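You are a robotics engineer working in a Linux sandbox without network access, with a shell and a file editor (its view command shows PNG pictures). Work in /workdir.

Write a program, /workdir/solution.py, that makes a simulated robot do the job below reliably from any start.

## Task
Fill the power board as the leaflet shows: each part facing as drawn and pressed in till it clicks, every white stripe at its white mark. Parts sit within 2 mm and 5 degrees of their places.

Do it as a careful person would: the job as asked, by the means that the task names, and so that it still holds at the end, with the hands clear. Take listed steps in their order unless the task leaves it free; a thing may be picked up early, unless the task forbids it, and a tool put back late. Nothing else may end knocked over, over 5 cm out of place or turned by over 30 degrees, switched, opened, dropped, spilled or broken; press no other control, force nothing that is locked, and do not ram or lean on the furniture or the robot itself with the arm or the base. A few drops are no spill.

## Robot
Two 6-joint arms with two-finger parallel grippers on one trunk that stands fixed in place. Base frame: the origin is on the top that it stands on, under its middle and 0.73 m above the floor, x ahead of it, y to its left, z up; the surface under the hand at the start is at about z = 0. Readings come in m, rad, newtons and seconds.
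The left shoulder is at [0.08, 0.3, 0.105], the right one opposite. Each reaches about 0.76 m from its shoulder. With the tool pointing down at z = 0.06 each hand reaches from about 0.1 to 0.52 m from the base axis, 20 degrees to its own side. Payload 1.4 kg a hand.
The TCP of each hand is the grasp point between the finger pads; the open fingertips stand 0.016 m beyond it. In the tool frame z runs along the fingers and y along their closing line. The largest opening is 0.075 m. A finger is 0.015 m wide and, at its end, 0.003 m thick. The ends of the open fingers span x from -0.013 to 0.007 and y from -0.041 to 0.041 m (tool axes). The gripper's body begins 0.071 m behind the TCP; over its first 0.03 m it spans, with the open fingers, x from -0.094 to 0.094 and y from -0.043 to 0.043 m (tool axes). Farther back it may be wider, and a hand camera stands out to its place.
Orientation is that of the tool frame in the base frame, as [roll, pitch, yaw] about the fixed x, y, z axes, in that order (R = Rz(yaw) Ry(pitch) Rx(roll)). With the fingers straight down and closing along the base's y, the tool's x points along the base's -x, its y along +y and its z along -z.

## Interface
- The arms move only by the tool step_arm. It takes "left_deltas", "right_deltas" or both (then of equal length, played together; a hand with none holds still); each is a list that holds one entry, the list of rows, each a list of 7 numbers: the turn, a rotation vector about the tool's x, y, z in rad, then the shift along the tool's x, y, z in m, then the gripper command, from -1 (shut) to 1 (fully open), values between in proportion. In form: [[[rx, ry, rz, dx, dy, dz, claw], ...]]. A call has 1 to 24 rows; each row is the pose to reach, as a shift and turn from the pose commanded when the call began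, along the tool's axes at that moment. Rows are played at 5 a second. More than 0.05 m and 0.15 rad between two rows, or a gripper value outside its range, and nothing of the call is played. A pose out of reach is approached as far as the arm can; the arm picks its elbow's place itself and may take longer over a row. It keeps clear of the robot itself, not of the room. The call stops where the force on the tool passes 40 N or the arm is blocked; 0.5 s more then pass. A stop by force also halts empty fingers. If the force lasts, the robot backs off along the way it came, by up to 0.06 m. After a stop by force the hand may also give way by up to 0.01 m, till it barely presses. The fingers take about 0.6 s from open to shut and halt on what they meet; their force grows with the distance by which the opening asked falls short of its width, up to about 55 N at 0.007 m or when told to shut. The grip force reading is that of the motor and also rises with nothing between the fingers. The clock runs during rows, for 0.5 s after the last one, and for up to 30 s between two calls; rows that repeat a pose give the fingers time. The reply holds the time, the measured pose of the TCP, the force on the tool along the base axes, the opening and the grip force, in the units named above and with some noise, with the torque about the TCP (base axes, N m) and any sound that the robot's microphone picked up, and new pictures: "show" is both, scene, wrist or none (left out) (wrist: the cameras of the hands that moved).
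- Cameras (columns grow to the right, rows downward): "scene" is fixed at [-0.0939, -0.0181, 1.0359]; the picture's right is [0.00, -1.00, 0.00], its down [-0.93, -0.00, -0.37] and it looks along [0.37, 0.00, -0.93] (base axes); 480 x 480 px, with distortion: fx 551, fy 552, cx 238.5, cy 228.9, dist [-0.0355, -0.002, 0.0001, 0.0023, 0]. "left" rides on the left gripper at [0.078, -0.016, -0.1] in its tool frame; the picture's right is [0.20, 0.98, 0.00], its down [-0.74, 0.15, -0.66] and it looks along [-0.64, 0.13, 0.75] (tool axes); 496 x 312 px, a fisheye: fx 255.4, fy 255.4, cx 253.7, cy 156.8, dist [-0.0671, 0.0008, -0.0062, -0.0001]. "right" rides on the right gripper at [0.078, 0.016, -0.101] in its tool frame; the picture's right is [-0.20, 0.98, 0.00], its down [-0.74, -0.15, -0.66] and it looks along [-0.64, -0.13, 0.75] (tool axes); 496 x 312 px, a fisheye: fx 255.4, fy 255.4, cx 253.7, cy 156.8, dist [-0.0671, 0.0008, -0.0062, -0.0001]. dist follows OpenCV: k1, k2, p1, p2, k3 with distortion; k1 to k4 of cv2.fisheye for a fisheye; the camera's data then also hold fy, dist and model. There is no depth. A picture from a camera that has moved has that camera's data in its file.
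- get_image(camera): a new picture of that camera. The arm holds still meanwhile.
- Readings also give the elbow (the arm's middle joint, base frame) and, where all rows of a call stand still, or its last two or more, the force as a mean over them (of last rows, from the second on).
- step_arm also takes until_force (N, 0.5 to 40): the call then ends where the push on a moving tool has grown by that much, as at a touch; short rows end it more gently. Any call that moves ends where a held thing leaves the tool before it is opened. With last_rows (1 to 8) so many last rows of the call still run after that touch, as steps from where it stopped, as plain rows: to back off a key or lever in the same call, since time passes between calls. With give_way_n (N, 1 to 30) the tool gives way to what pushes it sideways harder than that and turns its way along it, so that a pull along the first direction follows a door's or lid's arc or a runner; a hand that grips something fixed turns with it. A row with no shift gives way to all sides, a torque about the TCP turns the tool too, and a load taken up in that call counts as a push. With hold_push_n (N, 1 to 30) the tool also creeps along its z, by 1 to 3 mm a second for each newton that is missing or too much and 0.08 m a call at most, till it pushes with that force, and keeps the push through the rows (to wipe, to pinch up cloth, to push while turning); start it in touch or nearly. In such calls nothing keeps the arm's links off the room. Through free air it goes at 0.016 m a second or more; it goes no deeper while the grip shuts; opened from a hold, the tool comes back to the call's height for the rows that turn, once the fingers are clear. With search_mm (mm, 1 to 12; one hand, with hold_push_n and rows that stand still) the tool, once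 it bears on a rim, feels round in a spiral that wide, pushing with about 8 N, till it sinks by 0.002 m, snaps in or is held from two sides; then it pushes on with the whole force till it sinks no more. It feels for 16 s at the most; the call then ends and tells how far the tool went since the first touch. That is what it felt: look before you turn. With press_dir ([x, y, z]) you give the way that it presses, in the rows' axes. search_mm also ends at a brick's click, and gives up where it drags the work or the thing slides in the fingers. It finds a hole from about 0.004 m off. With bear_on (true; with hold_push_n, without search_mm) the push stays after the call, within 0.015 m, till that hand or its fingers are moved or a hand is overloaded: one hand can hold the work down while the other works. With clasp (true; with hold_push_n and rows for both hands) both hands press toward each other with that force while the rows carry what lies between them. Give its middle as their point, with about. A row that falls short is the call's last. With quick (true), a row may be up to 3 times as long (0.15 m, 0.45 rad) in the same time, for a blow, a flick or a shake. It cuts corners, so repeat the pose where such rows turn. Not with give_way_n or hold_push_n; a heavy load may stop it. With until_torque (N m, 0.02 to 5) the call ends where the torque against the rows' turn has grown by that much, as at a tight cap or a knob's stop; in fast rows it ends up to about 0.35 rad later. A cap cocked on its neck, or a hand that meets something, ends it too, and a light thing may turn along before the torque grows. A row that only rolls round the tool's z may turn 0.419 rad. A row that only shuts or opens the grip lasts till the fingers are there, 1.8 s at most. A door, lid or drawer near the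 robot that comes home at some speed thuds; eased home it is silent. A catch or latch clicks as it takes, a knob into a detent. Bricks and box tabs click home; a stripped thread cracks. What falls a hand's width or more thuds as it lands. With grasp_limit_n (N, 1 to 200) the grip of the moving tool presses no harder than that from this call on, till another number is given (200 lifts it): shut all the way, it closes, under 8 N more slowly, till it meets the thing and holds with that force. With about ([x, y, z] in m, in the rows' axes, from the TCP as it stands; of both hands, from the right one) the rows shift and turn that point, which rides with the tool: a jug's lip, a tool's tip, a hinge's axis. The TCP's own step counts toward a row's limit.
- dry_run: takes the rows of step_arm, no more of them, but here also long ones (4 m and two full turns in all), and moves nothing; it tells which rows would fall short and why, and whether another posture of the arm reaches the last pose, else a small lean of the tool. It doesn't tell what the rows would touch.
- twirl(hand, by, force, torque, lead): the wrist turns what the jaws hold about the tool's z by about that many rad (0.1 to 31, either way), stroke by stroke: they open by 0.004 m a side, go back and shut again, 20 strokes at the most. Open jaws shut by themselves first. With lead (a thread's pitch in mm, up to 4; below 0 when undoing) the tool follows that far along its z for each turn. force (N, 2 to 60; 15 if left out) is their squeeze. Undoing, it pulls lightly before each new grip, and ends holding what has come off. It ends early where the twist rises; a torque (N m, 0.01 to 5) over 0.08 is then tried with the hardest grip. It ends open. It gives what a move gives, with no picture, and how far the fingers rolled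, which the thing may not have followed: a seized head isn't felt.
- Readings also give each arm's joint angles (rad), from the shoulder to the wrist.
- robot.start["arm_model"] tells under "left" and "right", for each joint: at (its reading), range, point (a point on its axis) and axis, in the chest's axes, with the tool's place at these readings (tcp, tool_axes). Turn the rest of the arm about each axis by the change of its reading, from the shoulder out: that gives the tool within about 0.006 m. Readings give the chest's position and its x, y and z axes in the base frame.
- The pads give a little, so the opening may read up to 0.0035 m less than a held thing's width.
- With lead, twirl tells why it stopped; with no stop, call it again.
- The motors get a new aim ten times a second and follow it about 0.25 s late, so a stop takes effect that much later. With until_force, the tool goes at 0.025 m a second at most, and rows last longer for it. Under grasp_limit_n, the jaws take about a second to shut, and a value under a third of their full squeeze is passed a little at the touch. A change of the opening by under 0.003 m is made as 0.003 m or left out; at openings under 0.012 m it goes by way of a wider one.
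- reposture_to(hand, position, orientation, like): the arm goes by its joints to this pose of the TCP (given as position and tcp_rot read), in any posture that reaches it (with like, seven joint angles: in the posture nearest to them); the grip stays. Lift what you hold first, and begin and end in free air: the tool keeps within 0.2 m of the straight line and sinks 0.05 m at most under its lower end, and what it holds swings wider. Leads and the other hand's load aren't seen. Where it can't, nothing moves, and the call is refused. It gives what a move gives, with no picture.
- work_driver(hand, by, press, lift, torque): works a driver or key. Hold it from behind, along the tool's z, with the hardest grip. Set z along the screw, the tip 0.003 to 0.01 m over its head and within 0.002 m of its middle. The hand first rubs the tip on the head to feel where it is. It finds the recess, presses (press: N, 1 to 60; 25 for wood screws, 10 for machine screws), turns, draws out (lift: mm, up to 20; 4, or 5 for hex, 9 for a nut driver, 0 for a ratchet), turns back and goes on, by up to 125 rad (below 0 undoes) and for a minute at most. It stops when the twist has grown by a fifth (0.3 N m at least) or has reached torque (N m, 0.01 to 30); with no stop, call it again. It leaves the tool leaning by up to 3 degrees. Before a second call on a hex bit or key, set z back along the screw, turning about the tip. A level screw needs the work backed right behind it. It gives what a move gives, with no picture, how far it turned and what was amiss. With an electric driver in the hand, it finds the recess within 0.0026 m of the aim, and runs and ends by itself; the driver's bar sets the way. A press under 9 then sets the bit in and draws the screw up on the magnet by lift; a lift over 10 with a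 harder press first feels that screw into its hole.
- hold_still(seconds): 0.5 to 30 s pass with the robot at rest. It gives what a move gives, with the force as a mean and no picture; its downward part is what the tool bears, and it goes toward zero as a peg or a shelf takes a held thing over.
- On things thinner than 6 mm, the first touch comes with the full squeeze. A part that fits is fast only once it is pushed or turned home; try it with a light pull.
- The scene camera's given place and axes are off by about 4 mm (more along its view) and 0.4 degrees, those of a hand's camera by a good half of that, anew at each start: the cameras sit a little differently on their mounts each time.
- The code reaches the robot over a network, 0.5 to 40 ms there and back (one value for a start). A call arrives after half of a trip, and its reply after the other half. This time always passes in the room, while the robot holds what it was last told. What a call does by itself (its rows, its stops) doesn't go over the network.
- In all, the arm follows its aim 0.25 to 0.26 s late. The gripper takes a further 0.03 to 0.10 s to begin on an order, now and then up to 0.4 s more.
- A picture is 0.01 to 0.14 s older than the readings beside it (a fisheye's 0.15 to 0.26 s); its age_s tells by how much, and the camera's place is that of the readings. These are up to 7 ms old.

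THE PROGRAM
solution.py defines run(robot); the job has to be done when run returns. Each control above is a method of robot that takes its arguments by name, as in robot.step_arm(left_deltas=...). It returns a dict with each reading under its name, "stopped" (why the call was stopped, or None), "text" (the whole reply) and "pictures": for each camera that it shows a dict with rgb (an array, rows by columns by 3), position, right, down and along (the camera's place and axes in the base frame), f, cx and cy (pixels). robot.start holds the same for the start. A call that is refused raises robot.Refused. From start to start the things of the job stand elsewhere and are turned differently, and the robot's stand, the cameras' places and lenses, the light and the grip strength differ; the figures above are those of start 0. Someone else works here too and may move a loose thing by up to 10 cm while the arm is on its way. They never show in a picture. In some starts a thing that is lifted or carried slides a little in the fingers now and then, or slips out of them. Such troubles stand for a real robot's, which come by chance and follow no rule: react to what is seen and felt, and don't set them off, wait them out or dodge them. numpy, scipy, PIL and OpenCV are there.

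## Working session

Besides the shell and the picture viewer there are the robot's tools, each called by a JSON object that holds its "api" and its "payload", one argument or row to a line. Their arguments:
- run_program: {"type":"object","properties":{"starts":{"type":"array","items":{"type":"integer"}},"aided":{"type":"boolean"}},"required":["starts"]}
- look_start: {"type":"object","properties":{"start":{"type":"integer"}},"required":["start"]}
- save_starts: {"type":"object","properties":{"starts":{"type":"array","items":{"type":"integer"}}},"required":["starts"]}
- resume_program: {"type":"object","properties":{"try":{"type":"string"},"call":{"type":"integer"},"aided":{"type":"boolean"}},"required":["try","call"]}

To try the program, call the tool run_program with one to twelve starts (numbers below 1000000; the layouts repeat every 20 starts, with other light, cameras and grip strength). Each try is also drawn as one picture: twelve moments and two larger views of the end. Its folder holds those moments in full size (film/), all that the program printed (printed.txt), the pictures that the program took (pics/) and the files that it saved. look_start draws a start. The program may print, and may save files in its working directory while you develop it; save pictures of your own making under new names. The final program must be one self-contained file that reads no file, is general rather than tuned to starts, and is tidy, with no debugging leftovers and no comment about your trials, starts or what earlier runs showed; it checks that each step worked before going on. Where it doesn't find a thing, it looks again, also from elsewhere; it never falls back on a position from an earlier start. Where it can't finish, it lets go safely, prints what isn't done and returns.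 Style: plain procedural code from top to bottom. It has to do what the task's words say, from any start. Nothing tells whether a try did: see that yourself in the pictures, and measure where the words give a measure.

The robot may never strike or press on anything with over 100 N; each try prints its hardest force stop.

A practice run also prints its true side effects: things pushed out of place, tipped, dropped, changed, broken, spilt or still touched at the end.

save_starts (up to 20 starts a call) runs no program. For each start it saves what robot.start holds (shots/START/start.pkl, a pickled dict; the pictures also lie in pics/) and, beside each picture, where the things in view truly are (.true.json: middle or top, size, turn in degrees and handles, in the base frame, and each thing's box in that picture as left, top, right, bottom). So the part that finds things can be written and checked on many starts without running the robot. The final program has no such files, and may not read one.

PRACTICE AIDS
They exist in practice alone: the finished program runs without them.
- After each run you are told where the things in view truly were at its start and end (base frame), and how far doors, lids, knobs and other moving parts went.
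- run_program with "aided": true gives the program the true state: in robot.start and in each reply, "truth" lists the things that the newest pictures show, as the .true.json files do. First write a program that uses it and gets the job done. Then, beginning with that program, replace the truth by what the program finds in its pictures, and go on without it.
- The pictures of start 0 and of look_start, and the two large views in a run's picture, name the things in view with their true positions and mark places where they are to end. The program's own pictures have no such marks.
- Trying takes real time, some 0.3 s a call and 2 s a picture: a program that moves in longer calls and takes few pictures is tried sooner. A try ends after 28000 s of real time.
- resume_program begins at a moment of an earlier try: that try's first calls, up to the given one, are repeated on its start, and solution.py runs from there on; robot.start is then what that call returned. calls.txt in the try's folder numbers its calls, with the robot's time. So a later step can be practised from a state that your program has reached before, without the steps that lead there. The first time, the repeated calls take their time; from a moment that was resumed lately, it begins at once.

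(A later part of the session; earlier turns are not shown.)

```bash
cd /workdir; cat src/70_job.py; cat dev.py; cat drv.py; cat ed.py
```

```text
# ---------------------------------------------------------------- the job

def loose_parts():
    return [thing for thing in now.things if thing.kind in GRIPS and thing.place is None and thing.hand is None]


def in_the_way(place):
    """The loose parts that lie on the board at the place or close beside it."""
    room, found = thing_blocks(model_of(PLACES[place][0]), shift(np.array(PLACES[place][1]) * MM)), []
    for thing in loose_parts():
        points = np.insert(carry(thing.pose, thing.model.edge), 3, 0, -1)
        if ((abs(points[:, :2]) < (0.072, 0.108)).all(1) & (block_distances(points, room) < 0.022)).any():
            found.append(thing)
    return found


def due_parts(place):
    """The parts to take up next: those that lie in the way, else those that belong at the place."""
    return in_the_way(place) or [thing for thing in loose_parts() if thing.kind == PLACES[place][0]]


def take_stock(place):
    """Finds what has been lost, and makes sure how the parts for this place lie."""
    for attempt in range(4):
        lost, now.lost = now.lost, []
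        if lost and attempt % 2 == 0:
            search(4, lost)
        if (lost and attempt % 2) or not due_parts(place):
            search(12, wide=0.44)
        for thing in due_parts(place):
            if thing.clearness is None:
                examine(thing)
        if due_parts(place) and not now.lost:
            break


def best_pick(things, place):
    """The hand, the part and the grasp that lead most easily to the place, else any that takes a part up; None where there is none."""
    options = [(hand, thing, with_pinning(hand, thing, pickings(hand, thing, pose_of(thing)))) for thing in things for hand in HANDS]
    ways = [(way.cost, hand, thing, way.grasp) for hand, thing, grasps in options if (way := way_on(hand, thing, place, grasps))]
    ways = ways or [(grasps.cost[0], hand, thing, pick_from(grasps, 0)) for hand, thing, grasps in options if len(grasps.T)]
    return min(ways, key=lambda way: way[0])[1:] if ways else None


def take_up(place):
    """Takes up a part for the place. Where none can be gripped, it shoves one into the open."""
    take_stock(place)
    things = [thing for thing in due_parts(place) if thing.clearness]
    choice = best_pick([thing for thing in things if thing.fumbles < 3], place)
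    if choice:
        hand, thing, grasp = choice
        worked = pick(hand, thing, grasp)
        thing.setbacks, thing.fumbles = 0, {True: 0, None: thing.fumbles + 0.6, False: thing.fumbles + 1}[worked]
        if worked is False:
            thing.clearness = None
            thing.failures.append((hand, grasp.T))
    elif things:
        thing = things[now.chance.integers(len(things))]
        if not pad_under(thing) and (plan := best_shove(thing)):
            shove(plan.hand, thing, plan)
        thing.clearness, thing.fumbles, thing.shoves = None, 0, thing.shoves + 1
        if thing.shoves > 3:
            refute(thing)


def bring_on(hand, place):
    """Presses the held part in or hands it over. Where neither will do, it lays the part down."""
    thing = now.held[hand]
    held = Record(T=inverse(thing.pose)[None], width=np.array([width_of(hand)]), hold=np.array([0.005]), cost=np.zeros(1))
    way = way_on(hand, thing, place, held, slack=1) if thing.setbacks < 5 and not in_the_way(place) else None
    if way is None:
        return put_down(hand)
    if way.take is None:
        grasp, worked = way.grasp, insert(hand, thing, place, way.grasp)
    else:
        hand, grasp, worked = OTHER[hand], way.take, hand_over(hand, thing, way)
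    thing.setbacks += {True: 0.7, None: 1, False: 2}[worked]
    if worked is False:
        thing.failures.append((hand, grasp.T))


def next_step(place):
    holders = [hand for hand in HANDS if now.held[hand]]
    if holders:
        bring_on(holders[0], place)
    else:
        take_up(place)


def carefully(step, *arguments):
    """Takes a step and gives its result. Where it is broken off, the hands draw back and the result is False."""
    try:
        return step(*arguments)
    except (InterruptedError, ValueError, IndexError, cv2.error, now.robot.Refused) as trouble:
        print("A step was broken off:", trouble)
    for hand in HANDS:
        with suppress(InterruptedError):
            if not now.held[hand]:
                grip(hand, max(width_of(hand), 0.02))
            back_away(hand, Z)
    return False


def fill(place):
    """Works at one place till its part has clicked in. Tells whether it has."""
    for _ in range(40):
        carefully(next_step, place)
        if any(thing.place == place for thing in now.things):
            return True
    return False


def get_ready():
    """Finds the board, learns how the arms err and finds the things on the bench. Tells whether the work can begin."""
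    now.unseen = [UNSEEN]
    for hand in HANDS:
        park(hand)
    if not any(find_board() for _ in range(3)):
        return False
    for hand in HANDS:
        if not (learn_arm(hand) or learn_arm(hand)):
            return False
        park(hand)
    search(12)
    if any(map(missing, CUES)):
        search(10, wide=0.44)
    return True


def clear_away():
    """Lays down what the hands still hold and draws both arms back."""
    for hand in HANDS:
        if now.held[hand]:
            put_down(hand)
    for hand in HANDS:
        if not park(hand):
            back_away(hand, Z)
            park(hand)


def run(robot):
    begin(robot)
    places = list(range(len(PLACES)))
    if any(carefully(get_ready) for _ in range(3)):
        while places and fill(places[0]):
            places.pop(0)
    if carefully(clear_away) is False:
        carefully(clear_away)
    if places:
        print("Not fitted:", ", ".join(PLACES[place][0] for place in places))
    else:
        print("Every part has clicked into its place.")
from lib import *
import lib,pickle,time,os,inspect,traceback,resource
np.set_printoptions(precision=4,suppress=True,linewidth=200)
LIVE='runs' in os.getcwd() or 'x_start' in os.getcwd()
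TRACE=open('trace.txt','w') if LIVE else None
def trace(*a):
    if TRACE: print(*[str(x).replace(', ',',') for x in a],file=TRACE,flush=True)
def mm(v,d=1): return (np.asarray(v)*1000).round(d).tolist() if d else (np.asarray(v)*1000).round().astype(int).tolist()
def deg(v): return np.degrees(v).round(1).tolist()
def dump(name,d):
    if LIVE:
        with open(name,'ab') as f: pickle.dump(d,f)
def loads(path):
    out=[]
    with open(path,'rb') as f:
        while f.peek(1): out.append(pickle.load(f))
    return out
def said(r): return [l for l in r['text'].split('\n') if l and not l.startswith(('t:','left_','right_','chest','left joints','right joints'))]
KIND={'striped capacitor':'capacitor','board relay':'relay','ring choke':'choke','finned rectifier':'rectifier','board transformer':'transformer','terminal block':'terminal block','cartridge fuse':'fuse','control card':'control card','pink parts pad':'pink pad','grey parts pad':'grey pad'}
def true_pose(t):
    k=KIND[t['name']]; m=model_of(k)
    R=turn(np.radians(t['yaw'])*Z)@turn(np.radians(t['tilt'])*X)@turn((0 if k=='capacitor' else np.pi/2)*Z)
    if k=='fuse': R=turn(np.radians(t['yaw']+90)*Z)
    if 'pad' in k: return pose(R,[*t['centre'][:2],0])
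    return pose(R,np.array(t['centre'])-R@m.middle)
def true_board(T):
    tr={x['name']:x for x in T}
    c=np.array(tr['gas nozzle']['centre'])-[.01,.4,0] if 'gas nozzle' in tr else np.array(tr['fan housing']['centre'])-[.01,-.405,0]
    return shift([c[0],c[1],BOARD_TOP])
def true_things(T,B=None):
    B=true_board(T) if B is None else B
    return [new_thing(KIND[t['name']],board_pose()@inverse(B)@true_pose(t)) for t in T if t['name'] in KIND]
def off(thing,place,P=None):
    P=pose_of(thing) if P is None else P
    g=min((gap(place_pose(place)@s,P) for s in likenesses(thing.kind)),key=lambda g:np.linalg.norm(g[:3]))
    return f"t{deg(g[:3])} s{mm(P[:3,3]-place_pose(place)[:3,3])}"
def wrap(name):
    def deco(f):
        old=getattr(lib,name); new=lambda *a,**k: f(old,*a,**k); setattr(lib,name,new); globals()[name]=new
    return deco
STATE=Record(truth=[],pic=-1,log=[],pecks=0,known={},limit=1e9)
class Overtime(Exception): pass
def callers(n=2): return '/'.join([f.function for f in inspect.stack(0)[2:] if f.function not in('<lambda>','_','deco','<listcomp>','<genexpr>')][:n])
@wrap('play')
def _(old,aims,opening=None,**o):
    try: t='slip'; t=old(aims,opening,**o); return t
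    finally:
        r=now.reading
        trace('   ',r['t'],callers(2),t or '',said(r) or '',*[f"{h[0]} p{mm(true_tool(h)[:3,3])} e{mm(now.aim[h]-read_joints(h),0)} f{r[h+'_ft_force']} w{r[h+'_width']*1000:.1f}" for h in aims])
def compact(v):
    return dict(rgb=v.rgb.astype(np.uint8),lens=v.lens,camera=v.camera,hand=v.hand,marks=v.marks,board=board_pose(),balls=v.balls,t=now.reading['t'],q=getattr(v,'q',None),
                tool=tool_in(v,v.hand) if v.hand!='scene' else None,truth=STATE.truth,errors=now.errors,things=[(t.kind,pose_in(v,t),t.hand,t.place) for t in now.things])
@wrap('look')
def _(old,name):
    if name in HANDS and not now.strained[name] and abs(now.aim[name]-read_joints(name)).max()>0.035: lib.play({name:[now.aim[name]]*3}); STATE.waits=getattr(STATE,'waits',0)+1
    r=now.robot.get_image(camera=name); STATE.truth=r.get('truth',[]); STATE.known.update({(t['name'],tuple(np.round(t['centre'],2))):t for t in STATE.truth}); v=make_view(name,r['pictures'][name]); STATE.pic+=1; v.n=STATE.pic
    dump('views.pkl',compact(v)|dict(tag=callers(2))); trace(f'  view#{v.n} {name} m{v.marks}',callers(2),*(['SNAP'] if 'snap' in r.get('text','') else [])); return v
FITS=[0]
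def truth_near(view,thing,P):
    c=carry(P,thing.model.middle); T=[t for t in STATE.truth if KIND.get(t['name'])==thing.kind]
    if not T or not hasattr(STATE,'B'): return ''
    t=min(T,key=lambda t:np.linalg.norm(t['centre']-c)); return f"true{mm(carry(board_pose()@inverse(STATE.B),np.array(t['centre']))-c,0)}y{t['yaw']:.0f}t{t['tilt']:.0f}"
@wrap('refit')
def _(old,views,thing,spread,flip=False):
    view=views[0]; start=pose_in(view,thing); score,P=old(views,thing,spread,flip); tag=callers(2)
    dump('fits.pkl',dict(n=getattr(view,'n',-1),n2=getattr(views[-1],'n',-1),kind=thing.kind,start=start,P=P,score=score,tag=tag,spread=spread))
    g=gap(start,P); o=np.sort(thing.odds); second=(thing.odds.round(2).tolist() if len(o)==4 else np.round([thing.odds[3:34].max(),thing.odds[36:].max()],2).tolist() if len(o)>4 else '') if flip else ''
    trace(f"  fit#{FITS[0]} {thing.kind[:5]} s{score:.2f} t{deg(g[:3])} d{mm(carry(P,thing.model.middle)-carry(start,thing.model.middle))}",second,truth_near(view,thing,P)); FITS[0]+=1
    return score,P
def say_miss(hand,G): g=gap(true_tool(hand),G); return f"{deg(g[:3])}{mm(g[3:])}"
@wrap('settle')
def _(old,hand,G,*a,**k):
    m=say_miss(hand,G); r=old(hand,G,*a,**k); trace('  settle',m,'->',say_miss(hand,G)); return r
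def step(name,letter):
    @wrap(name)
    def _(old,hand,*a):
        trace(name.upper(),hand,a[0].kind if a else '',now.reading['t']); STATE.pecks=0; r='slip'
        try: r=old(hand,*a); return r
        finally:
            STATE.log.append(letter+hand[0]+{True:'',False:'!',None:'?','slip':'SLIP'}[r]+(str(STATE.pecks) if STATE.pecks else '')); trace('=>',STATE.log[-1])
for n,l in (('pick','P'),('hand_over','H'),('insert','I'),('put_down','D'),('shove','G')): step(n,l)
@wrap('pull_out')
def _(old,hand,pad): trace('PULL'); r=old(hand,pad); STATE.log.append('pull'+'!'*(not r)); return r
@wrap('peck')
def _(old,*a): STATE.pecks+=1; return old(*a)
@wrap('best_aim')
def _(old,*a): r=old(*a); trace(' aim',mm(r)); return r
@wrap('offset_from')
def _(old,place,view): r=old(place,view); trace(' landed' if 'seek' in callers(1) else ' pressed',mm(r),'tilt',mm(gap(place_pose(place),pose_in(view,now.held[view.hand]))[:2],0)); return r
@wrap('watch')
def _(old,hand,thing):
    t=time.process_time(); r=old(hand,thing); c=(true_tool(hand)@camera_mount(hand))[:3,3]-middle_of(thing); o=(true_tool(thing.hand)@camera_mount(thing.hand))[:3,3]-middle_of(thing)
    trace(' watch',r,mm(c,0),'angle',deg(np.arccos(unit(c)@unit(o))),f'cpu{time.process_time()-t:.1f}')
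    if not r: STATE.log.append('nowatch')
    return r
def judge(thing):
    T=[t for t in STATE.known.values() if KIND.get(t['name'])==thing.kind]; P=pose_of(thing); F=board_pose()@inverse(STATE.B)
    if not T: return 9,9
    t=min(T,key=lambda t:np.linalg.norm(carry(F,np.array(t['centre']))-middle_of(thing))); d=np.linalg.norm((carry(F,np.array(t['centre']))-middle_of(thing))[:3 if thing.kind in GRIPS else 2]); Q=F@true_pose(t); k=thing.kind
    S=likenesses(k) if k in GRIPS else pose(turns(2,np.array([0,np.pi])))
    return d,abs(min(np.linalg.norm(gap(Q@s,P)[:3]) for s in S) if k not in('fuse','capacitor') else np.arccos(min(abs(P[:3,1]@Q[:3,1]),1)) if k=='fuse' else np.arccos(P[2,2].clip(-1,1))-np.radians(t['tilt']))
@wrap('examine')
def _(old,thing):
    trace('EXAMINE',thing.kind,now.reading['t'],mm(middle_of(thing),0)); STATE.known={}; old(thing); d,a=judge(thing)
    s=f"E{thing.clearness or 0:.1f}"+(f"({d*1000:.0f}/{np.degrees(a):.0f})" if (d>.005 or a>.12) and d<1 else ''); STATE.log.append(s); trace('=>',s,mm(middle_of(thing),0),thing.odds[:4].round(1))
    dump('fits.pkl',dict(n=STATE.pic,kind=thing.kind,start=pose_of(thing),P=pose_of(thing),score=thing.clearness or 0,tag='examine')); trace(f'  fit#{FITS[0]} examine'); FITS[0]+=1
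@wrap('search')
def _(old,*a,**k):
    trace('SEARCH',a,now.reading['t']); STATE.known={}; before=list(now.things); old(*a,**k); new=[t for t in now.things if not any(t is b for b in before)]
    s=f"S{a[0]}+{len(new)}"+''.join(f"({t.kind[:3]}{d*1000:.0f}/{np.degrees(an):.0f})" for t in new for d,an in [judge(t)] if d>.012)+''.join('-'+k[:3] for k in CUES if missing(k)); STATE.log.append(s); trace('=>',s)
@wrap('press_on_top')
def _(old,*a): STATE.log.append('top'); trace(' TOP'); return old(*a)
@wrap('push')
def _(old,hand,point,force,twist=0):
    c=now.clicks; r=old(hand,point,force,twist)
    if now.clicks>c: STATE.log.append(f'{force:.0f}N'+'t'*(twist!=0))
    if r: STATE.log.append('blk')
    return r
@wrap('lose')
def _(old,thing): trace('LOSE',thing.kind); STATE.log.append('lose-'+thing.kind[:3]); old(thing)
@wrap('way_on')
def _(old,hand,thing,place,grasps,slack=0):
    w=old(hand,thing,place,grasps,slack); trace(' way',hand,len(grasps.T),w and f"{w.cost:.1f} {'direct' if w.take is None else 'over' if hasattr(w.take,'same') else 'twice'} w{w.grasp.width*1000:.0f} hold{w.grasp.hold*1000:.1f}"+(f" take w{w.take.width*1000:.0f} hold{w.take.hold*1000:.1f}" if w.take else '')); return w
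@wrap('fill')
def _(old,place):
    trace('FILL',place,PLACES[place][0]); STATE.log=[]; t=now.reading['t']; r=False
    try: r=old(place); return r
    finally: print(place,PLACES[place][0][:3],*STATE.log,f"{now.reading['t']-t:.0f}s",'' if r else 'FAILED',flush=True)
@wrap('next_step')
def _(old,place):
    if now.reading['t']>STATE.limit: raise Overtime
    try: return old(place)
    except InterruptedError: raise
    except Exception: print(traceback.format_exc()[-500:]); raise
def verdict():
    """true state of each place, from the truth that goes with pictures of the board"""
    STATE.known={}; look('scene'); T=list(STATE.known.values()); out=[]
    for i,(k,p) in enumerate(PLACES):
        want=STATE.B[:2,3]+np.array(p[:2])*MM+[.001*(k=='rectifier')-.005*(k=='control card'),0]; C=[t for t in T if KIND.get(t['name'])==k]
        if not C: out.append(f'{i}unseen'); continue
        t=min(C,key=lambda t:np.linalg.norm(t['centre'][:2]-want)); d=np.linalg.norm(t['centre'][:2]-want); a=(t['yaw']+90+180)%360-180
        if k in('fuse','choke'): a=(a+90)%180-90
        dz=t['centre'][2]-[.029,.029,.029,.029,.028,.034,.037,.044,.038,.043,.043,.043][i]
        if d>.0022 or abs(a)>3 or abs(dz)>.0012 or (k!='fuse' and t['tilt']>2): out.append(f"{i}{k[:3]}:d{d*1000:.0f}z{dz*1000:.0f}a{a:.0f}t{t['tilt']:.0f}")
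    print('VERDICT',*out or ['ALL OK'])
def usage(): print(f"t{now.reading['t']:.0f} cpu{time.process_time():.0f} mem{resource.getrusage(0).ru_maxrss//1024}")
import sys; sys.path.insert(0,'/workdir')
from dev import *
def run(robot):
  try:
    begin(robot); STATE.B=true_board(robot.start['truth'])
    print(get_ready(),*STATE.log,now.reading['t'])
    for place in range(12):
        if now.reading['t']>1900: break
        STATE.limit=now.reading['t']+400
        try: ok=fill(place)
        except Overtime: ok=False
        for h in HANDS:
            if now.held[h]: put_down(h)
    clear_away(); verdict()
  except Exception: print(traceback.format_exc()[-900:])
  usage()
def sub(f,a,b,n=None):
    f=__import__('glob').glob('/workdir/src/'+f+'*')[0] if f[0].isdigit() else '/workdir/'+f
    s=open(f).read(); assert a in s,(f,a); assert n is not None or s.count(a)==1,('many',f,a); open(f,'w').write(s.replace(a,b))
def swap(f,name,new):
    import re
    f=__import__('glob').glob('/workdir/src/'+f+'*')[0]; s=open(f).read()
    m=re.search(r'^(@cache\n)?def '+name+r'\(.*?(?=\n\n\n|\Z)',s,re.S|re.M); assert m,name
    tail=s[m.end():]; new=new.strip('\n')
    open(f,'w').write(s[:m.start()]+new+(tail if new and tail else '\n' if new else tail.lstrip('\n')))
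```

```bash
cd /workdir; cat src/50_grasps.py
```

```text
# ---------------------------------------------------------------- choosing grasps

# Where a part can be gripped: the closing axis, the part's width along it, and the middle and half size of the faces (mm).
GRIPS = {
    "fuse": [(0, 10.2, (0, 0, 5), (0, 17, 0)), (1, 38, (0, 0, 5), (3.5, 0, 3.5))],
    "relay": [(0, 16, (0, 0, 11), (0, 14.5, 11)), (1, 29, (0, 0, 11), (8, 0, 11))],
    "terminal block": [(0, 16, (0, 0, 10), (0, 16, 10)), (1, 32, (0, 0, 10), (8, 0, 10))],
    "choke": [(0, 12, (0, 0, 19), (0, 11, 12)), (1, 32, (0, 0, 1.5), (9, 0, 1.5)), (1, 29.2, (0, 0, 18.3), (5, 0, 0))],
    "transformer": [(0, 30, (0, 0, 20.5), (0, 11, 8)), (1, 42, (0, 0, 19), (8, 0, 19))],
    "control card": [(0, 11.6, (-5, 0, 29), (0, 16, 10)), (1, 32, (-7, 0, 29), (5, 0, 10)), (1, 54, (0, 0, 20), (0, 0, 20)),
                     (2, 40, (0, 0, 20), (0, 26, 0))],
    "rectifier": [(0, 20, (4, 0, 32), (0, 25, 8)), (1, 50, (4, 0, 20), (10, 0, 20))],
    "capacitor": [(1, 35, (0, 0, 25), (0, 0, 24))],
}
PAD = np.array([-3, 0, 8]) * MM
# A fuse is held by its ends and set on its clips, this high over its place; the fingers don't fit any deeper.
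THROAT = 0.0049


def depth_in_pad(points):
    """How far inside the outline of a finger's pad points of the tool's frame lie."""
    x, z = points[..., 0], points[..., 2]
    return np.minimum.reduce([0.016 - z, 0.006 - x, 0.87 * (x + 0.011) - 0.45 * (z - 0.016), z + 0.016, x + 0.02])


def hold_of(faces, T):
    """How firmly pads hold the faces with the tool at T (part's frame): the spread of the points that they surely cover."""
    points = inverse(T)[:, None, :3] @ np.concatenate([faces, np.ones(faces.shape[:-1] + (1,))], -1)[..., None]
    points = points[..., 0][..., [0, 1, 2]]
    weight = np.clip(depth_in_pad(points) / 0.004, 0, 1)
    total = weight.sum(1) + 1e-9
    middle = (weight[..., None] * points).sum(1) / total[:, None]
    spread = np.sqrt((weight * ((points - middle[:, None])[..., [0, 2]] ** 2).sum(-1)).sum(1) / total)
    return spread * np.minimum(np.sort(weight, 1)[:, -2], 1)


def pick_from(options, keep):
    return Record(**{key: value[keep] for key, value in vars(options).items()})


def joined(sets):
    return Record(**{key: np.concatenate([vars(options)[key] for options in sets]) for key in vars(sets[0])})


def gripper_balls(hand, G, openings):
    """The gripper's balls for a stack of tool poses and openings."""
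    shut, wide = hand_balls(hand, 0), hand_balls(hand, 1)
    balls = shut + np.asarray(openings)[:, None, None] * (wide - shut)
    return np.concatenate([balls[..., :3] @ np.swapaxes(G[:, :3, :3], 1, 2) + G[:, None, :3, 3], balls[..., 3:]], -1)


@cache
def grasps_of(kind):
    """Tool poses T in the part's frame at which it can be held, with the width, the faces and the firmness of each."""
    model, sets = model_of(kind), []
    for axis, width, middle, half in GRIPS[kind]:
        middle, half, closing = np.array(middle) * MM, np.array(half) * MM, np.eye(3)[axis]
        counts = np.where(half > 0, 7 if (half > 0).sum() == 2 else 49, 1)
        faces = middle + np.stack(grid(*[np.linspace(-h, h, n) for h, n in zip(half, counts)]), -1)
        spots = middle + np.stack(grid(*[np.linspace(-1, 1, 2 * int(h / 0.0055 + 0.5) + 1) * max(h - 0.002, 0) for h in half]), -1)
        tilt, flip, spot = grid(np.arange(36) * np.pi / 18, (1, -1), np.arange(len(spots)))
        z = turns(axis, tilt) @ -(X if axis == 2 else Z)
        R = frame(z, np.cross(flip[:, None] * closing, z))
        T = pose(R, spots[spot] - R @ (PAD + 0.005 * Z * (kind == "fuse")))
        hold = hold_of(faces, T)
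        balls = gripper_balls("left", T, np.full(len(T), width * MM + 0.003))
        keep = (hold > 0.002) & (block_distances(balls, thing_blocks(model, np.eye(4))).min(1) > 0)
        for spin in pose(turns(2, np.arange(12 if kind == "capacitor" else 1) * np.pi / 12)):
            sets.append(Record(T=spin @ T[keep], width=np.full(keep.sum(), width * MM), hold=hold[keep], cost=np.zeros(keep.sum()),
                               faces=np.broadcast_to(np.float32(carry(spin, faces)), (keep.sum(), 49, 3))))
    return joined(sets)


def likenesses(kind):
    """Poses, in a part's frame, in which it looks and works the same."""
    about = shift([0, 0, 0.005]) @ pose(turns(1, np.arange(36) * np.pi / 18)) @ shift([0, 0, -0.005]) if kind == "fuse" else np.eye(4)[None]
    return np.concatenate([about, about @ pose(turns(2, np.pi))]) if kind in ("fuse", "choke") else about


def posture_cost(q):
    """Grows as the joints near their limits or the elbow straightens."""
    room = np.minimum(q - LIMITS[:, 0], LIMITS[:, 1] - q) - [0, 0, 0.25, 0, 0, 0]
    return (np.clip(1 - room / 0.25, 0, 3) ** 2).sum(-1)


def reachable(hand, G, back, margin=0.05):
    """Which tool poses the arm can take, and also that far back along the tool and that far up."""
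    return np.all([within_limits(joints_for(hand, M), margin) for M in (G, G @ shift(-back * Z), shift(back * Z) @ G)], 0)


def arm_room(hand, q, blocks, opening=0.05):
    """The room to spare between the arm itself and the blocks, and between the hand and the robot."""
    return np.minimum(block_distances(arm_balls(hand, q)[:, 2:], blocks).min(1) - 0.012, self_room(hand, q, opening) - 0.002)


def weak_cost(hold):
    return np.clip(1 - hold / 0.0045, 0, 1) ** 2 * 8


def shunned(hand, thing, T):
    """A cost for tool poses, in the part's frame, that lie near those which have failed."""
    cost = np.zeros(len(T))
    for failed in (inverse(F) @ T for who, F in thing.failures if who == hand):
        cost += 8 * np.exp((np.trace(failed[:, :3, :3], axis1=1, axis2=2) - 3) / 0.25 - (failed[:, :3, 3] ** 2).sum(1) / 0.02 ** 2)
    return cost


def fittings(hand, thing, place, grasps, slack=0):
    """Those of the grasps with which the hand can press the part into its place, the best first. Slack eases the margins."""
    sets, blocks, target = [], all_blocks(but=thing), place_pose(place)
    if thing.kind == "fuse":
        grasps, target = pick_from(grasps, grasps.width > 0.03), target @ shift(THROAT * Z)
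    for same in likenesses(thing.kind):
        G = target @ same @ grasps.T
        options = pick_from(Record(**vars(grasps) | {"G": G, "same": np.broadcast_to(same, G.shape)}), G[:, 2, 2] < -np.cos(0.56 + 0.12 * slack))
        sets.append(pick_from(options, reachable(hand, options.G, 0.03 - 0.015 * slack, 0.06 - 0.04 * slack)))
    options = joined(sets)
    if len(options.G) == 0:
        return options
    q = joints_for(hand, options.G)
    room = block_distances(gripper_balls(hand, options.G, options.width + 0.005), blocks).min(1)
    under = carry(inverse(options.T), np.array([[0, 0, thing.model.high[2] / 2]]))[:, 0] - PAD
    lever = np.linalg.norm((options.G[:, :2, :3] @ under[..., None])[..., 0], axis=1)
    options.cost = options.cost + (np.arccos(-options.G[:, 2, 2].clip(-1, 1)) / 0.35) ** 2 + posture_cost(q) + weak_cost(options.hold) \
        + (lever / 0.005) ** 2 + 4 * np.clip(1 - room / 0.004, 0, 2) ** 2 + shunned(hand, thing, options.T)
    options = pick_from(options, (room > (-0.003 if thing.kind == "fuse" else 0.0005) - 0.003 * slack) & (arm_room(hand, q, blocks) > -0.006 * slack))
    return pick_from(options, np.argsort(options.cost))


def pickings(hand, thing, P):
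    """The grasps with which the hand can take up the part from the pose P, the best first."""
    grasps, blocks = grasps_of(thing.kind), all_blocks(but=thing)
    G = P @ grasps.T
    grasps = pick_from(grasps, (G[:, 2, 2] < -np.cos(0.85)) & (abs(G[:, 2, 1]) < (0.14 if thing.kind == "capacitor" else 0.5)))
    k, lean = grid(np.arange(len(grasps.T)), np.radians([0, -6, 6, -12, 12, -18, 18]))
    options = pick_from(grasps, k)
    options.lean, options.G = lean, P @ options.T @ shift(PAD) @ pose(turns(0, lean)) @ shift(-PAD)
    options = pick_from(options, reachable(hand, options.G, 0.03))
    if len(options.G) == 0:
        return options
    options.opening = np.minimum(options.width + 0.014, WIDEST)
    for _ in range(2):
        room = block_distances(gripper_balls(hand, options.G, options.opening)[:, :2 * len(FINGER_BALLS)], blocks).min(1)
        back = shift(-np.clip(0.0015 - room, 0, 0.01)[:, None] * Z)
        options.G, options.T = options.G @ back, options.T @ back
    options.hold = hold_of(options.faces, options.T @ shift(-abs(np.sin(options.lean) * options.width / 2)[:, None] * Z))
    options = pick_from(options, options.hold > 0.0012)
    if len(options.G) == 0:
        return options
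    q = joints_for(hand, options.G)
    sweep = [gripper_balls(hand, options.G @ shift(-back * Z), opening) for back, opening in ((0, options.width), (0, options.opening), (0.012, options.opening), (0.025, options.opening))]
    room = block_distances(np.concatenate(sweep, 1), blocks).min(1)
    spare = np.minimum(*[arm_room(hand, joints_for(hand, G), blocks, options.opening.max()) for G in (options.G, options.G @ shift(-0.025 * Z))])
    lever = np.linalg.norm((carry(options.G, PAD[None])[:, 0] - carry(P, thing.model.middle))[:, :2], axis=1)
    options.cost = (np.arccos(-options.G[:, 2, 2].clip(-1, 1)) / 0.6) ** 2 + (options.lean * options.width / 0.004) ** 2 + posture_cost(q) \
        + weak_cost(options.hold) + (lever / 0.015) ** 2 + 12 * np.clip(1 - spare / 0.015, 0, 1) ** 2 + shunned(hand, thing, options.T)
    options.approach = inverse(P) @ options.G
    options = pick_from(options, (room > 0.0005) & within_limits(q) & (spare > 0))
    return pick_from(options, np.argsort(options.cost))


def varied(options, count):
    """The best of the options that differ from one another."""
    left, kept = np.arange(len(options.T)), []
    while len(left) and len(kept) < count:
        kept.append(left[0])
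        D = inverse(options.T[left[0]]) @ options.T[left] @ shift(PAD)
        left = left[(np.trace(D[:, :3, :3], axis1=1, axis2=2) < 2.93) | (np.linalg.norm(D[:, :3, 3] - PAD, axis=1) > 0.003)]
    return pick_from(options, np.array(kept, int))


def room_between(giver, gives, takes):
    """The room between the two grippers while one takes the part from the other, for each pair of grasps."""
    a = [gripper_balls(giver, gives.T @ shift(-back * Z), gives.width + wider) for back, wider in ((0, 0), (0, 0.008))]
    b = [gripper_balls(OTHER[giver], takes.T @ shift(-back * Z), takes.width + wider) for back, wider in ((0, 0.012), (0, 0))]
    return np.array([np.minimum(ball_distance(a[0][i], b[0]), ball_distance(a[1][i], b[1])) for i in range(len(gives.T))])


def meeting(giver, thing, give, take, blocks):
    """The cost and the part's pose for handing it over with these two tool poses; None where the arms cannot meet."""
    taker, count = OTHER[giver], 12000
    R = Rotation.random(count, random_state=now.chance).as_matrix()
    R = R[((R @ give[:3, 2])[:, 2] < 0.1) & ((R @ take[:3, 2])[:, 2] < 0.1)]
    P = pose(R, now.chance.uniform([0.17, -0.15, 0.11], [0.4, 0.15, 0.24], (len(R), 3)) - R @ thing.model.middle)
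    cost = 15 * P[:, 2, 3] + 5 * abs(P[:, 0, 3] - 0.22)
    for hand, T in ((giver, give), (taker, take), (giver, give @ shift(-0.04 * Z)), (taker, take @ shift(-0.04 * Z))):
        q = joints_for(hand, P @ T)
        keep = within_limits(q, 0.1)
        P, cost = P[keep], (cost + posture_cost(q) / 2 + 0.2 * abs(q[:, 4] - np.pi / 2))[keep]
    for k in np.argsort(cost)[:40]:
        qa, qb = (joints_for(hand, P[k] @ T @ shift(np.array([0, -0.04])[:, None] * Z)) for hand, T in ((giver, give), (taker, take)))
        if min(clearance(giver, qa, blocks, arm_balls(taker, qb[0])).min(), clearance(taker, qb, blocks, arm_balls(giver, qa[0])).min()) > 0.018:
            return cost[k], P[k]
    return None


def pair_costs(room, slack=0):
    return np.where(room > 0.002 - 0.003 * slack, 6 * np.clip(1 - room / 0.008, 0, 2) ** 2, np.inf)


def best_pair(giver, thing, gives, takes, slack=0):
    """The cheapest way of handing the part over from one of the first grasps to one of the second; None where there is none."""
    gives, takes = varied(gives, 30), varied(takes, 50 if len(gives.T) > 1 else 200)
    if len(gives.T) == 0 or len(takes.T) == 0:
        return None
    cost = gives.cost[:, None] + takes.cost + pair_costs(room_between(giver, gives, takes), slack)
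    for _ in range(6):
        i, j = np.unravel_index(cost.argmin(), cost.shape)
        if np.isinf(cost[i, j]):
            break
        met = meeting(giver, thing, gives.T[i], takes.T[j], all_blocks(but=thing))
        if met:
            return Record(cost=cost[i, j] + met[0], grasp=pick_from(gives, i), take=pick_from(takes, j), P=met[1])
        cost[np.ix_(*[np.einsum("nij,ij->n", o.T[:, :3, :3], o.T[k, :3, :3]) > 2.8 for o, k in ((gives, i), (takes, j))])] = np.inf
    return None


def stopovers(hand, thing, takes):
    """Grasps from which the hand can give the part back to one of the other hand's grasps, the best first."""
    grasps, takes = grasps_of(thing.kind), varied(takes, 8)
    firm = np.flatnonzero(grasps.hold > 0.7 * np.median(grasps.hold))
    options = pick_from(grasps, now.chance.permutation(firm)[:300 if len(takes.T) else 0])
    if len(options.T):
        options.cost = weak_cost(options.hold) + shunned(hand, thing, options.T) \
            + (takes.cost[:, None] + pair_costs(room_between(OTHER[hand], takes, options))).min(0)
    return pick_from(options, np.argsort(options.cost))


def way_on(hand, thing, place, grasps, slack=0):
    """The cheapest way to the place from one of this hand's grasps: straight, by the other hand, or there and back.
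    None where there is none. A fuse is too small to be handed over."""
    if len(grasps.T) == 0 or thing.kind != PLACES[place][0]:
        return None
    direct = fittings(hand, thing, place, grasps, slack)
    ways = [Record(cost=direct.cost[0], grasp=pick_from(direct, 0), take=None)] if len(direct.T) else []
    for fitter, toll, enough in ((OTHER[hand], 3, 8 + 8 * slack), (hand, 8, 16 + 8 * slack)):
        if thing.kind != "fuse" and all(way.cost > enough for way in ways):
            takes = fittings(fitter, thing, place, grasps_of(thing.kind))
            way = best_pair(hand, thing, grasps, stopovers(OTHER[hand], thing, takes) if fitter == hand else takes, slack)
            ways += [Record(**vars(way) | {"cost": way.cost + toll})] if way else []
    return min(ways, key=lambda way: way.cost, default=None)


def shove_ways(thing):
    """The shifts along the bench that a part has room for, each with a measure of how easy it is to take up afterwards."""
    P, blocks, ways = pose_of(thing), all_blocks(but=thing)[1:], []
    axis = P[:3, {"fuse": 1, "capacitor": 2}.get(thing.kind, 0)]
    rolls = thing.kind in ("fuse", "capacitor") and abs(axis[2]) < 0.5
    headings = np.arctan2(axis[1], axis[0]) + (np.add(*grid((0, np.pi), (-0.25, 0, 0.25))) if rolls else np.arange(12) * np.pi / 6)
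    for heading, length in zip(*grid(headings, (0.03, 0.055))):
        way = length * turn(heading * Z)[:, 0]
        points = carry(shift(np.linspace(0, 1, 7)[:, None] * way) @ P, thing.model.edge[::3])
        room = block_distances(np.insert(points, 3, 0, -1), blocks).min(1)
        if room.min() > min(room[0], 0) - 0.002:
            ease = sum(np.exp(-pickings(hand, thing, shift(way) @ P).cost / 4).sum() for hand in HANDS)
            ways.append((np.log(0.1 + ease) - 15 * length + now.chance.normal(0, 0.3), way))
    return ways


def on_tiptoe(spots):
    """Tool poses, leant and turned by chance, at which the shut fingertips rest on the spots."""
    roll, pitch, spin = now.chance.uniform([-0.7, -0.7, 0], [0.7, 0.7, 2 * np.pi], (len(spots), 3)).T
    R = turns(0, roll) @ turns(1, pitch) @ np.diag([-1, 1, -1]) @ turns(2, spin)
    tips = move_balls(pose(R), FINGER_BALLS[:3] * [1, 0, 1, 1])
    return pose(R, spots - tips[:, :, :3].mean(1) * [1, 1, 0] - (tips[..., 2] - tips[..., 3]).min(1)[:, None] * Z)


def shove_starts(thing, way, on_top, count=600):
    """Tool poses at which the shut fingertips rest on top of the part, or stand low down and 4 mm behind it."""
    P, middle = pose_of(thing), middle_of(thing)
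    G = on_tiptoe(np.tile(middle * [1, 1, 0], (count, 1)))
    if on_top:
        above = middle + 0.1 * Z
        return shift((above[2] - paints_along(thing.model, shift(-above) @ P, unit(np.stack(grid((-3, 0, 3), (-3, 0, 3), [-100]), -1)))[1].min()) * Z) @ G
    G = shift(max(middle[2] - 0.009, on_ground(middle[None])[0, 2] + 0.003) * Z) @ G
    for _ in range(10):
        room = block_distances(gripper_balls("left", G, np.zeros(count)), thing_blocks(thing, P)).min(1)
        G = shift(-np.maximum(0.004 - room, 0)[:, None] * unit(way)) @ G
    return G


def best_shove(thing):
    """How a hand can bring the part into the open: by a push from behind, or less surely by drawing it by its top. None where neither will do."""
    blocks, choices = all_blocks(but=thing), [(ease - 2.5 * on_top, way, on_top) for ease, way in shove_ways(thing) for on_top in (False, True)]
    for _, way, on_top in sorted(choices, key=lambda choice: -choice[0]):
        G = shove_starts(thing, way, on_top)
        for hand in sorted(HANDS, key=lambda hand: -SIDE[hand] * middle_of(thing)[1]):
            cost = (np.arccos(-G[:, 2, 2]) / 0.3) ** 2
            for stage in (shift(0.025 * Z) @ G, G, shift(way / 2) @ G, shift(way) @ G):
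                q, room = joints_for(hand, stage), block_distances(gripper_balls(hand, stage, np.zeros(len(G))), blocks).min(1)
                spare = np.where(within_limits(q), np.minimum(arm_room(hand, q, blocks, 0), room - 0.001), -1)
                cost = np.where(spare > 0, cost + posture_cost(q) / 3 + 3 * np.clip(1 - spare / 0.01, 0, 1), np.inf)
            if np.isfinite(cost.min()):
                return Record(hand=hand, G=G[cost.argmin()], way=way, on_top=on_top)
    return None


def pad_under(thing):
    """The pad in which the pins of an upright part stick; None where there is none."""
    P, pads = pose_of(thing), [pad for pad in now.things if pad.kind not in GRIPS]
    pads = [pad for pad in pads if (abs(carry(inverse(pose_of(pad)), P[:3, 3])) < pad.model.high + [0.01, 0.01, 0.004]).all()]
    return pads[0] if pads and P[2, 2] > 0.9 and thing.kind != "fuse" else None


def pinnings(hand, pad, thing):
    """Tool poses at which the shut fingertips hold the pad down while the other hand draws the part out of it, with the arm's balls there."""
    P, half = pose_of(pad), pad.model.high[:2]
    spots, pulled = now.chance.uniform(0.015 - half, half - 0.015, (20000, 2)), carry(inverse(P), middle_of(thing))[:2]
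    lever = np.maximum((half + pulled) / (half + spots), (half - pulled) / (half - spots)).max(1)
    G = on_tiptoe(carry(P, np.insert(spots, 2, pad.model.high[2], 1)))
    options = pick_from(Record(G=G, cost=10 * lever + (np.arccos(-G[:, 2, 2]) / 0.6) ** 2), np.flatnonzero(reachable(hand, G, 0.035) & (lever < 2.2))[:800])
    if len(options.G):
        down, up = joints_for(hand, options.G), joints_for(hand, shift(0.035 * Z) @ options.G)
        options.cost, options.balls = options.cost + posture_cost(down) / 2, np.concatenate([body_balls(hand, q, 0) for q in (down, up)], 1)
        options = pick_from(options, np.minimum(*[clearance(hand, q, all_blocks(but=pad), None, 0) for q in (down, up)]) > 0.003)
    return options


def pinning_costs(options, holder, G, width):
    """The cost of each of the pinnings while the other hand pulls from the tool pose G."""
    lifted = joints_for(holder, shift(np.array([0, 0.025, 0.05])[:, None] * Z) @ G)
    taken = np.concatenate([body_balls(holder, q, width) for q in lifted if np.isfinite(q).all()])
    return np.where(ball_distance(options.balls, taken) > 0.03, options.cost, np.inf) if len(options.G) else np.array([np.inf])


def with_pinning(hand, thing, grasps):
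    """The grasps; for a part that sticks in a pad, those which leave the other hand room to hold the pad down."""
    pad = pad_under(thing)
    if pad is None or len(grasps.T) == 0:
        return grasps
    options, grasps = pinnings(OTHER[hand], pad, thing), pick_from(grasps, now.chance.permutation(len(grasps.T))[:100])
    grasps.cost = grasps.cost / 2 + [pinning_costs(options, hand, G, width).min() for G, width in zip(grasps.G, grasps.width)]
    return pick_from(grasps, np.argsort(grasps.cost)[:np.isfinite(grasps.cost).sum()])
```

```bash
cd /workdir; cat src/40_things.py src/25_room.py; cat /tmp/smoke.py
```

```text
# ---------------------------------------------------------------- what is known of the things on the bench

# The parts in the leaflet's order, with the place (mm, board frame) of the middle of each one's underside.
PLACES = [("fuse", (-34, -12, 3.5)), ("fuse", (-61, -12, 3.5)), ("relay", (-53, 87, 0)), ("relay", (-53, 44, 0)),
          ("terminal block", (-55, -78, 0)), ("choke", (-2, 8, 0)), ("transformer", (-4, 75, 0)), ("control card", (-8, -66, 3.5)),
          ("rectifier", (49, -72, 0)), ("capacitor", (49, 83, 0)), ("capacitor", (49, 38, 0)), ("capacitor", (49, -7, 0))]
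SOCKETS = [((x - dx, -12 - dy, 0), (x + dx, -12 + dy, top)) for x in (-34, -61) for dx, dy, top in ((7, 18, 13), (3, 22, 10.5))] \
    + [((-13, -97.5, 0), (-3, -34.5, 11))]


def place_pose(place):
    return board_pose() @ shift(np.array(PLACES[place][1]) * MM)


def new_thing(kind, P):
    return Record(kind=kind, model=model_of(kind), pose=inverse(board_pose()) @ P, hand=None, place=None, failures=[], setbacks=0, fumbles=0,
                  shoves=0, clearness=None, odds=np.zeros(len(flips_of(kind))))


def pose_of(thing):
    """A thing's pose in the base frame. thing.pose is given in the frame of the hand that holds it, else of the board."""
    return (true_tool(thing.hand) if thing.hand else board_pose()) @ thing.pose


def middle_of(thing):
    return carry(pose_of(thing), thing.model.middle)


def load_balls(hand):
    thing = now.held[hand]
    if thing is None:
        return []
    half = (thing.model.high - thing.model.low) / 2
    radius = min(half.min() + 0.002, 0.012)
    spots = np.stack(grid(*[np.linspace(-1, 1, int(h / radius + 0.8)) * max(h - 0.7 * radius, 0) for h in half]), -1)
    return move_balls(thing.pose, np.c_[thing.model.middle + spots, np.full(len(spots), radius)])


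def thing_blocks(thing, P):
    """Boxes round a thing at the pose P."""
    return [block(P, low, high) for low, high in outer_boxes(thing.kind)]


@cache
def outer_boxes(kind):
    """The corners of a box round each main piece of a thing or, where it has many, round those of each paint."""
    main = [(paint, points) for paint, points in SHAPES[kind] if np.ptp(points, axis=0).min() > 1.5 or np.ptp(points, axis=0).max() > 30]
    if len(main) > 3:
        main = [(paint, np.concatenate([points for its, points in main if its == paint])) for paint in dict(main)]
    return [(points.min(0), points.max(0)) for _, points in main]


def all_blocks(but=None):
    blocks = fixed_blocks() + [block(board_pose(), *corners) for corners in SOCKETS] + now.unseen
    return blocks + [b for thing in now.things if thing is not but and not thing.hand for b in thing_blocks(thing, pose_of(thing))]


def spread_about(model, P, angles, shifts):
    """The covariance along a part's axes of doubts that are given along the base's axes, about the part's middle."""
    A = carry_nudge(shift(-carry(P, model.middle)) @ P)
    return A @ np.diag(np.r_[np.broadcast_to(angles, 3), np.broadcast_to(shifts, 3)] ** 2) @ A.T


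def joint_likeness(views, model, poses, stride=1):
    """The mean likeness over the pictures that have the part in sight."""
    scores, shares = np.array([likeness(view, model, poses, stride) for view in views]).swapaxes(0, 1)
    return scores.sum(0) / np.maximum(shares.mean(1).sum(), 0.8)




# ---------------------------------------------------------------- the robot's shape and what it must keep clear of (mm)

FINGER = [(16, -11, 5, 3), (-10, -26, 8, 10), (-35, -56, 8, 19), (-50, -88, 8, 24)]
ARM_BALLS = [(1, 0, 0, 70, 40), (1, 0, 0, 135, 40), (1, 0, 0, 200, 40), (1, 0, 0, 264, 50), (2, 35, 0, 50, 42), (2, 95, 0, 60, 35),
             (2, 145, 0, 60, 33), (2, 195, 0, 60, 33), (2, 245, 0, 60, 43), (3, 35, 0, 35, 38), (3, 74, 0, 55, 38), (4, -5, 0, 0, 38)]
BENCH = [(-79, 79, -121, 121, 14), (-75.5, 75.5, -111, 111, 21.5), (-61, 61, 106, 121, 25), (-61, 61, -121, -106, 25),
         (-6, 26, 384, 416, 80), (-118, -62, 432, 478, 39), (-55, 75, -470, -340, 44), (-131, -89, -533, -347, 27), (-140, 105, -780, -505, 28),
         (-25, 55, 478, 590, 112), (-140, 60, 480, 700, 25)]
LEAFLETS = [(-800, -352), (-221, 221), (318, 820)]


def finger_balls():
    """Balls (x, y, z, radius) that fill a finger; y runs outward from its pad."""
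    table, balls = np.array(FINGER[::-1], float), []
    for z in (14.5, 11, 7, 2, -4, -11, -19, -28, -38, -49):
        low, high, thick = (np.interp(z, table[:, 0], table[:, k]) for k in (1, 2, 3))
        count = int((high - low) / max(0.8 * thick, 5)) + 1
        balls += [(x, thick / 2, z, thick / 2) for x in np.linspace(low + thick / 2, high - thick / 2, count)]
    return np.array(balls) * MM


FINGER_BALLS = finger_balls()


def hand_balls(hand, opening):
    """Balls that fill the gripper, in the tool's frame."""
    body = [(x, y, -73, 18) for x in (-76, -55, -34, -13) for y in (-25, 0, 25)] + [(-44, 0, -103, 32), (-44, 0, -133, 32), (-74, 0, -95, 20)]
    camera = [(x, -SIDE[hand] * x / 5, -116, 9) for x in (-5, 10, 25, 40, 55)] + [(81, -16 * SIDE[hand], -108, 19)]
    finger = FINGER_BALLS + [0, opening / 2, 0, 0]
    return np.concatenate([finger, finger * [1, -1, 1, 1], np.array(body + camera) * MM])


def move_balls(M, balls):
    middles = carry(M, balls[:, :3])
    return np.concatenate([middles, np.broadcast_to(balls[:, 3:], middles.shape[:-1] + (1,))], -1)


def arm_balls(hand, q):
    frames, balls = links(hand, q), np.array(ARM_BALLS)
    return np.concatenate([move_balls(frames[k], balls[balls[:, 0] == k, 1:] * MM) for k in (1, 2, 3, 4)], -2)


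def block(M, low, high):
    """A box between two corners in the frame M: the pose that leads into its own frame, and its half size."""
    low, high = np.array(low) * MM, np.array(high) * MM
    return inverse(M @ shift((low + high) / 2)), (high - low) / 2


def foot_blocks():
    return [block(shift([0.06, y, 0]), *box) for y in (-0.3, 0.3) for box in (((-40, -100, 0), (40, 100, 22)), ((-45, -45, 0), (55, 45, 140)))]


def fixed_blocks():
    """The table, the robot's feet and mast, and the fittings round the board."""
    level, base = board_pose() @ shift(-now.errors[2] * Z), np.eye(4)
    blocks = [block(base, (-2000, -2000, -500), (2000, 2000, 0)), block(base, (-45, -45, 0), (45, 45, 25)),
              block(base, (-25, -25, 0), (25, 25, 900)), *foot_blocks()]
    blocks += [block(level, (x0, y0, 0), (x1, y1, top)) for x0, x1, y0, y1, top in BENCH]
    return blocks + [block(level @ pose(turn(0.55 * Y), [0.176, 0, 0]), (0, y0, 0), (200, y1, 320)) for y0, y1 in LEAFLETS]


def block_distances(balls, blocks):
    """How far each ball (last axis but one) is from the nearest block."""
    flat = np.nan_to_num(balls.reshape(-1, 4).astype(np.float32))
    low, high = flat[:, :3].min(0), flat[:, :3].max(0)
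    nearest = np.full(len(flat), 0.1, np.float32)
    for into, half in blocks:
        if (abs(carry(into, (low + high) / 2)) - half - abs(into[:3, :3]) @ (high - low) / 2).max() < 0.1:
            out = abs(np.float32(into[:3, :3]) @ flat[:, :3].T + np.float32(into[:3, 3:])) - np.float32(half[:, None])
            nearest = np.minimum(nearest, np.sqrt((np.maximum(out, 0) ** 2).sum(0)) + np.minimum(out.max(0), 0))
    return (nearest - flat[:, 3]).reshape(balls.shape[:-1])


def ball_distance(a, b):
    """The least distance between two sets of balls, or between those of two stacks."""
    a, b = a.astype(np.float32), b.astype(np.float32)
    squares = (a[..., :3] ** 2).sum(-1)[..., None] + (b[..., :3] ** 2).sum(-1)[..., None, :] - 2 * a[..., :3] @ np.swapaxes(b[..., :3], -1, -2)
    return (np.sqrt(np.maximum(squares, 0)) - a[..., 3:] - b[..., None, :, 3]).min((-1, -2))


def rough_balls(hand, opening, load=()):
    """Fewer and larger balls round the gripper and its load."""
    finger = np.array([(-3, 2, 9, 9), (-7, 4, -6, 16), (-8, 8, -28, 18), (-35, 8, -30, 18), (-10, 12, -48, 18), (-42, 12, -50, 18),
                       (-72, 12, -52, 18)]) * MM + [0, opening / 2, 0, 0]
    return np.concatenate([finger, finger * [1, -1, 1, 1], hand_balls(hand, opening)[2 * len(FINGER_BALLS):], np.reshape(load, (-1, 4))])


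def width_of(hand):
    return now.reading[hand + "_width"]


def body_balls(hand, q, opening=None):
    tool = rough_balls(hand, width_of(hand) if opening is None else opening, load_balls(hand))
    return np.concatenate([arm_balls(hand, q), move_balls(tool_pose(hand, q), tool)], -2)


def self_room(hand, q, opening):
    """The room that is left before the robot's controller, which goes by the joints' readings, keeps the hand off the feet or its upper arm."""
    frames, balls = links(hand, q - now.errors[ARM_ERRORS[hand]][:6]), rough_balls(hand, opening)
    feet = [block(now.base[hand] @ shift([0.06, y, 0]), (-17, -wide, 0), (17, wide, top)) for y in (-0.3, 0.3) for wide, top in ((82, 48), (17, 150))]
    upper_arm = [block(np.eye(4), (-34, -15, -22), (18, 15, 264))]
    return np.minimum(block_distances(move_balls(frames[-1], balls), feet),
                      block_distances(move_balls(inverse(frames[1]) @ frames[-1], balls), upper_arm)).min(-1) - 0.018


def clearance(hand, q, blocks, other=None, opening=None):
    """The room round the arm at each set of joint angles. The other arm's balls count as 1 cm larger."""
    opening = width_of(hand) if opening is None else opening
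    balls = body_balls(hand, q, opening)
    room = np.minimum(block_distances(balls[..., 2:, :], blocks).min(-1), self_room(hand, q, opening))
    return room if other is None else np.minimum(room, ball_distance(balls, other) - 0.01)


def within_limits(q, margin=0.05):
    return ((q > LIMITS[:, 0] + margin) & (q < LIMITS[:, 1] - margin)).all(-1)


def way_is_free(hand, path, blocks, other, ends):
    """Whether the arm keeps 2 cm clear along the path, or nearly as much as its ends have, near them."""
    fine = np.concatenate([np.linspace(a, b, int(abs(b - a).max() / 0.07) + 2) for a, b in zip(path, path[1:])])
    needed = np.minimum.reduce([np.minimum(room - 0.003 + 0.05 * abs(fine - q).max(1), 0.02) for q, room in ends])
    return all((clearance(hand, fine[k::4], blocks, other) > needed[k::4]).all() for k in (2, 0, 1, 3) if len(fine) > k)


def find_way(hand, goal, blocks):
    """A path of joint angles to the goal, straight or by way of one or two other postures; None where there is none."""
    start, other = true_joints(hand), body_balls(OTHER[hand], true_joints(OTHER[hand]))
    ends = [(q, clearance(hand, q, blocks, other)) for q in (start, goal)]
    if way_is_free(hand, [start, goal], blocks, other, ends):
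        return [goal]
    count = 500
    scatter = now.chance.normal(size=(count, 1, 6)) * now.chance.uniform(0.05, 0.6, (count, 1, 1)) * [0.7, 1, 1, 1, 0.7, 0.7]
    shares = np.sort(now.chance.uniform(-0.3, 1.3, (count, 2, 1)).clip(0, 1), 1)
    vias = start + shares * (goal - start) + scatter
    vias = vias[within_limits(vias).all(1)]
    vias = vias[(clearance(hand, vias, blocks, other) > 0.02).all(1)]
    lengths = [sum(np.linalg.norm(b - a) for a, b in zip([start, *via], [*via, goal])) for via in vias]
    return next(([*via, goal] for via in vias[np.argsort(lengths)] if way_is_free(hand, [start, *via, goal], blocks, other, ends)), None)


def depth_image(view, balls, blocks):
    """For each pixel, how far away the nearest of the balls and blocks is; zero outside the lens's circle."""
    height, width = view.rgb.shape[:2]
    lines = rays(view.lens, np.stack(np.meshgrid(np.arange(0.5, width, 2), np.arange(0.5, height, 2)), -1)).reshape(-1, 3)
    depth = np.where(lines[:, 2] > 0.5, 9, 0).astype(np.float32)
    for into, half in blocks:
        M = into @ view.camera
        pace = np.float32(M[:3, :3] @ lines.T + 1e-9)
        a, b = np.float32(-half - M[:3, 3])[:, None] / pace, np.float32(half - M[:3, 3])[:, None] / pace
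        enter, leave = np.minimum(a, b).max(0), np.maximum(a, b).min(0)
        depth = np.where((enter < leave) & (enter > 0), np.minimum(depth, enter), depth)
    depth = cv2.resize(depth.reshape(height // 2, width // 2), (width, height), interpolation=cv2.INTER_NEAREST)
    nearest, middles = np.full_like(depth, 9), carry(inverse(view.camera), balls[:, :3])
    ranges = np.linalg.norm(middles, axis=1)
    for k in np.argsort(-ranges):
        if ranges[k] > 2 * balls[k, 3] + 0.02 and middles[k, 2] > 0.35 * ranges[k]:
            radius = view.lens["f"] * np.arcsin(balls[k, 3] / ranges[k]) * (1.1 + 0.15 * (1 - middles[k, 2] / ranges[k])) + 2.5
            cv2.circle(nearest, np.round(project(view.lens, middles[k])).astype(int), int(radius), float(ranges[k]), -1)
    return np.minimum(depth, nearest)
import sys,os,time
sys.path.insert(0,'/workdir')
import fake
os.makedirs('/tmp/x_start'+sys.argv[1],exist_ok=True); os.chdir('/tmp/x_start'+sys.argv[1]); os.system('rm -f *.pkl'); import solution; import lib,dev
from dev import *
old=lib.refit; lib.refit=lambda v,t,s,f=False: (1,[old(v,t,s,False),pose_in(v[0],t)][1])
oldf=lib.find_things
def ff(views):
    oldf(views); now.things=true_things(r.start['truth'])
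lib.find_things=ff
oldl=lib.locate
lib.locate=lambda v,k,s,e=None: (1,lib.pose_of(e)) if e and oldl(v,k,s,e) else oldl(v,k,s,e)
lib.learn_arm=lambda h:True
r=fake.Robot(int(sys.argv[1])%20); t=time.time(); solution.run(r); print('sim',r.r['t'],'cpu',time.time()-t)
```

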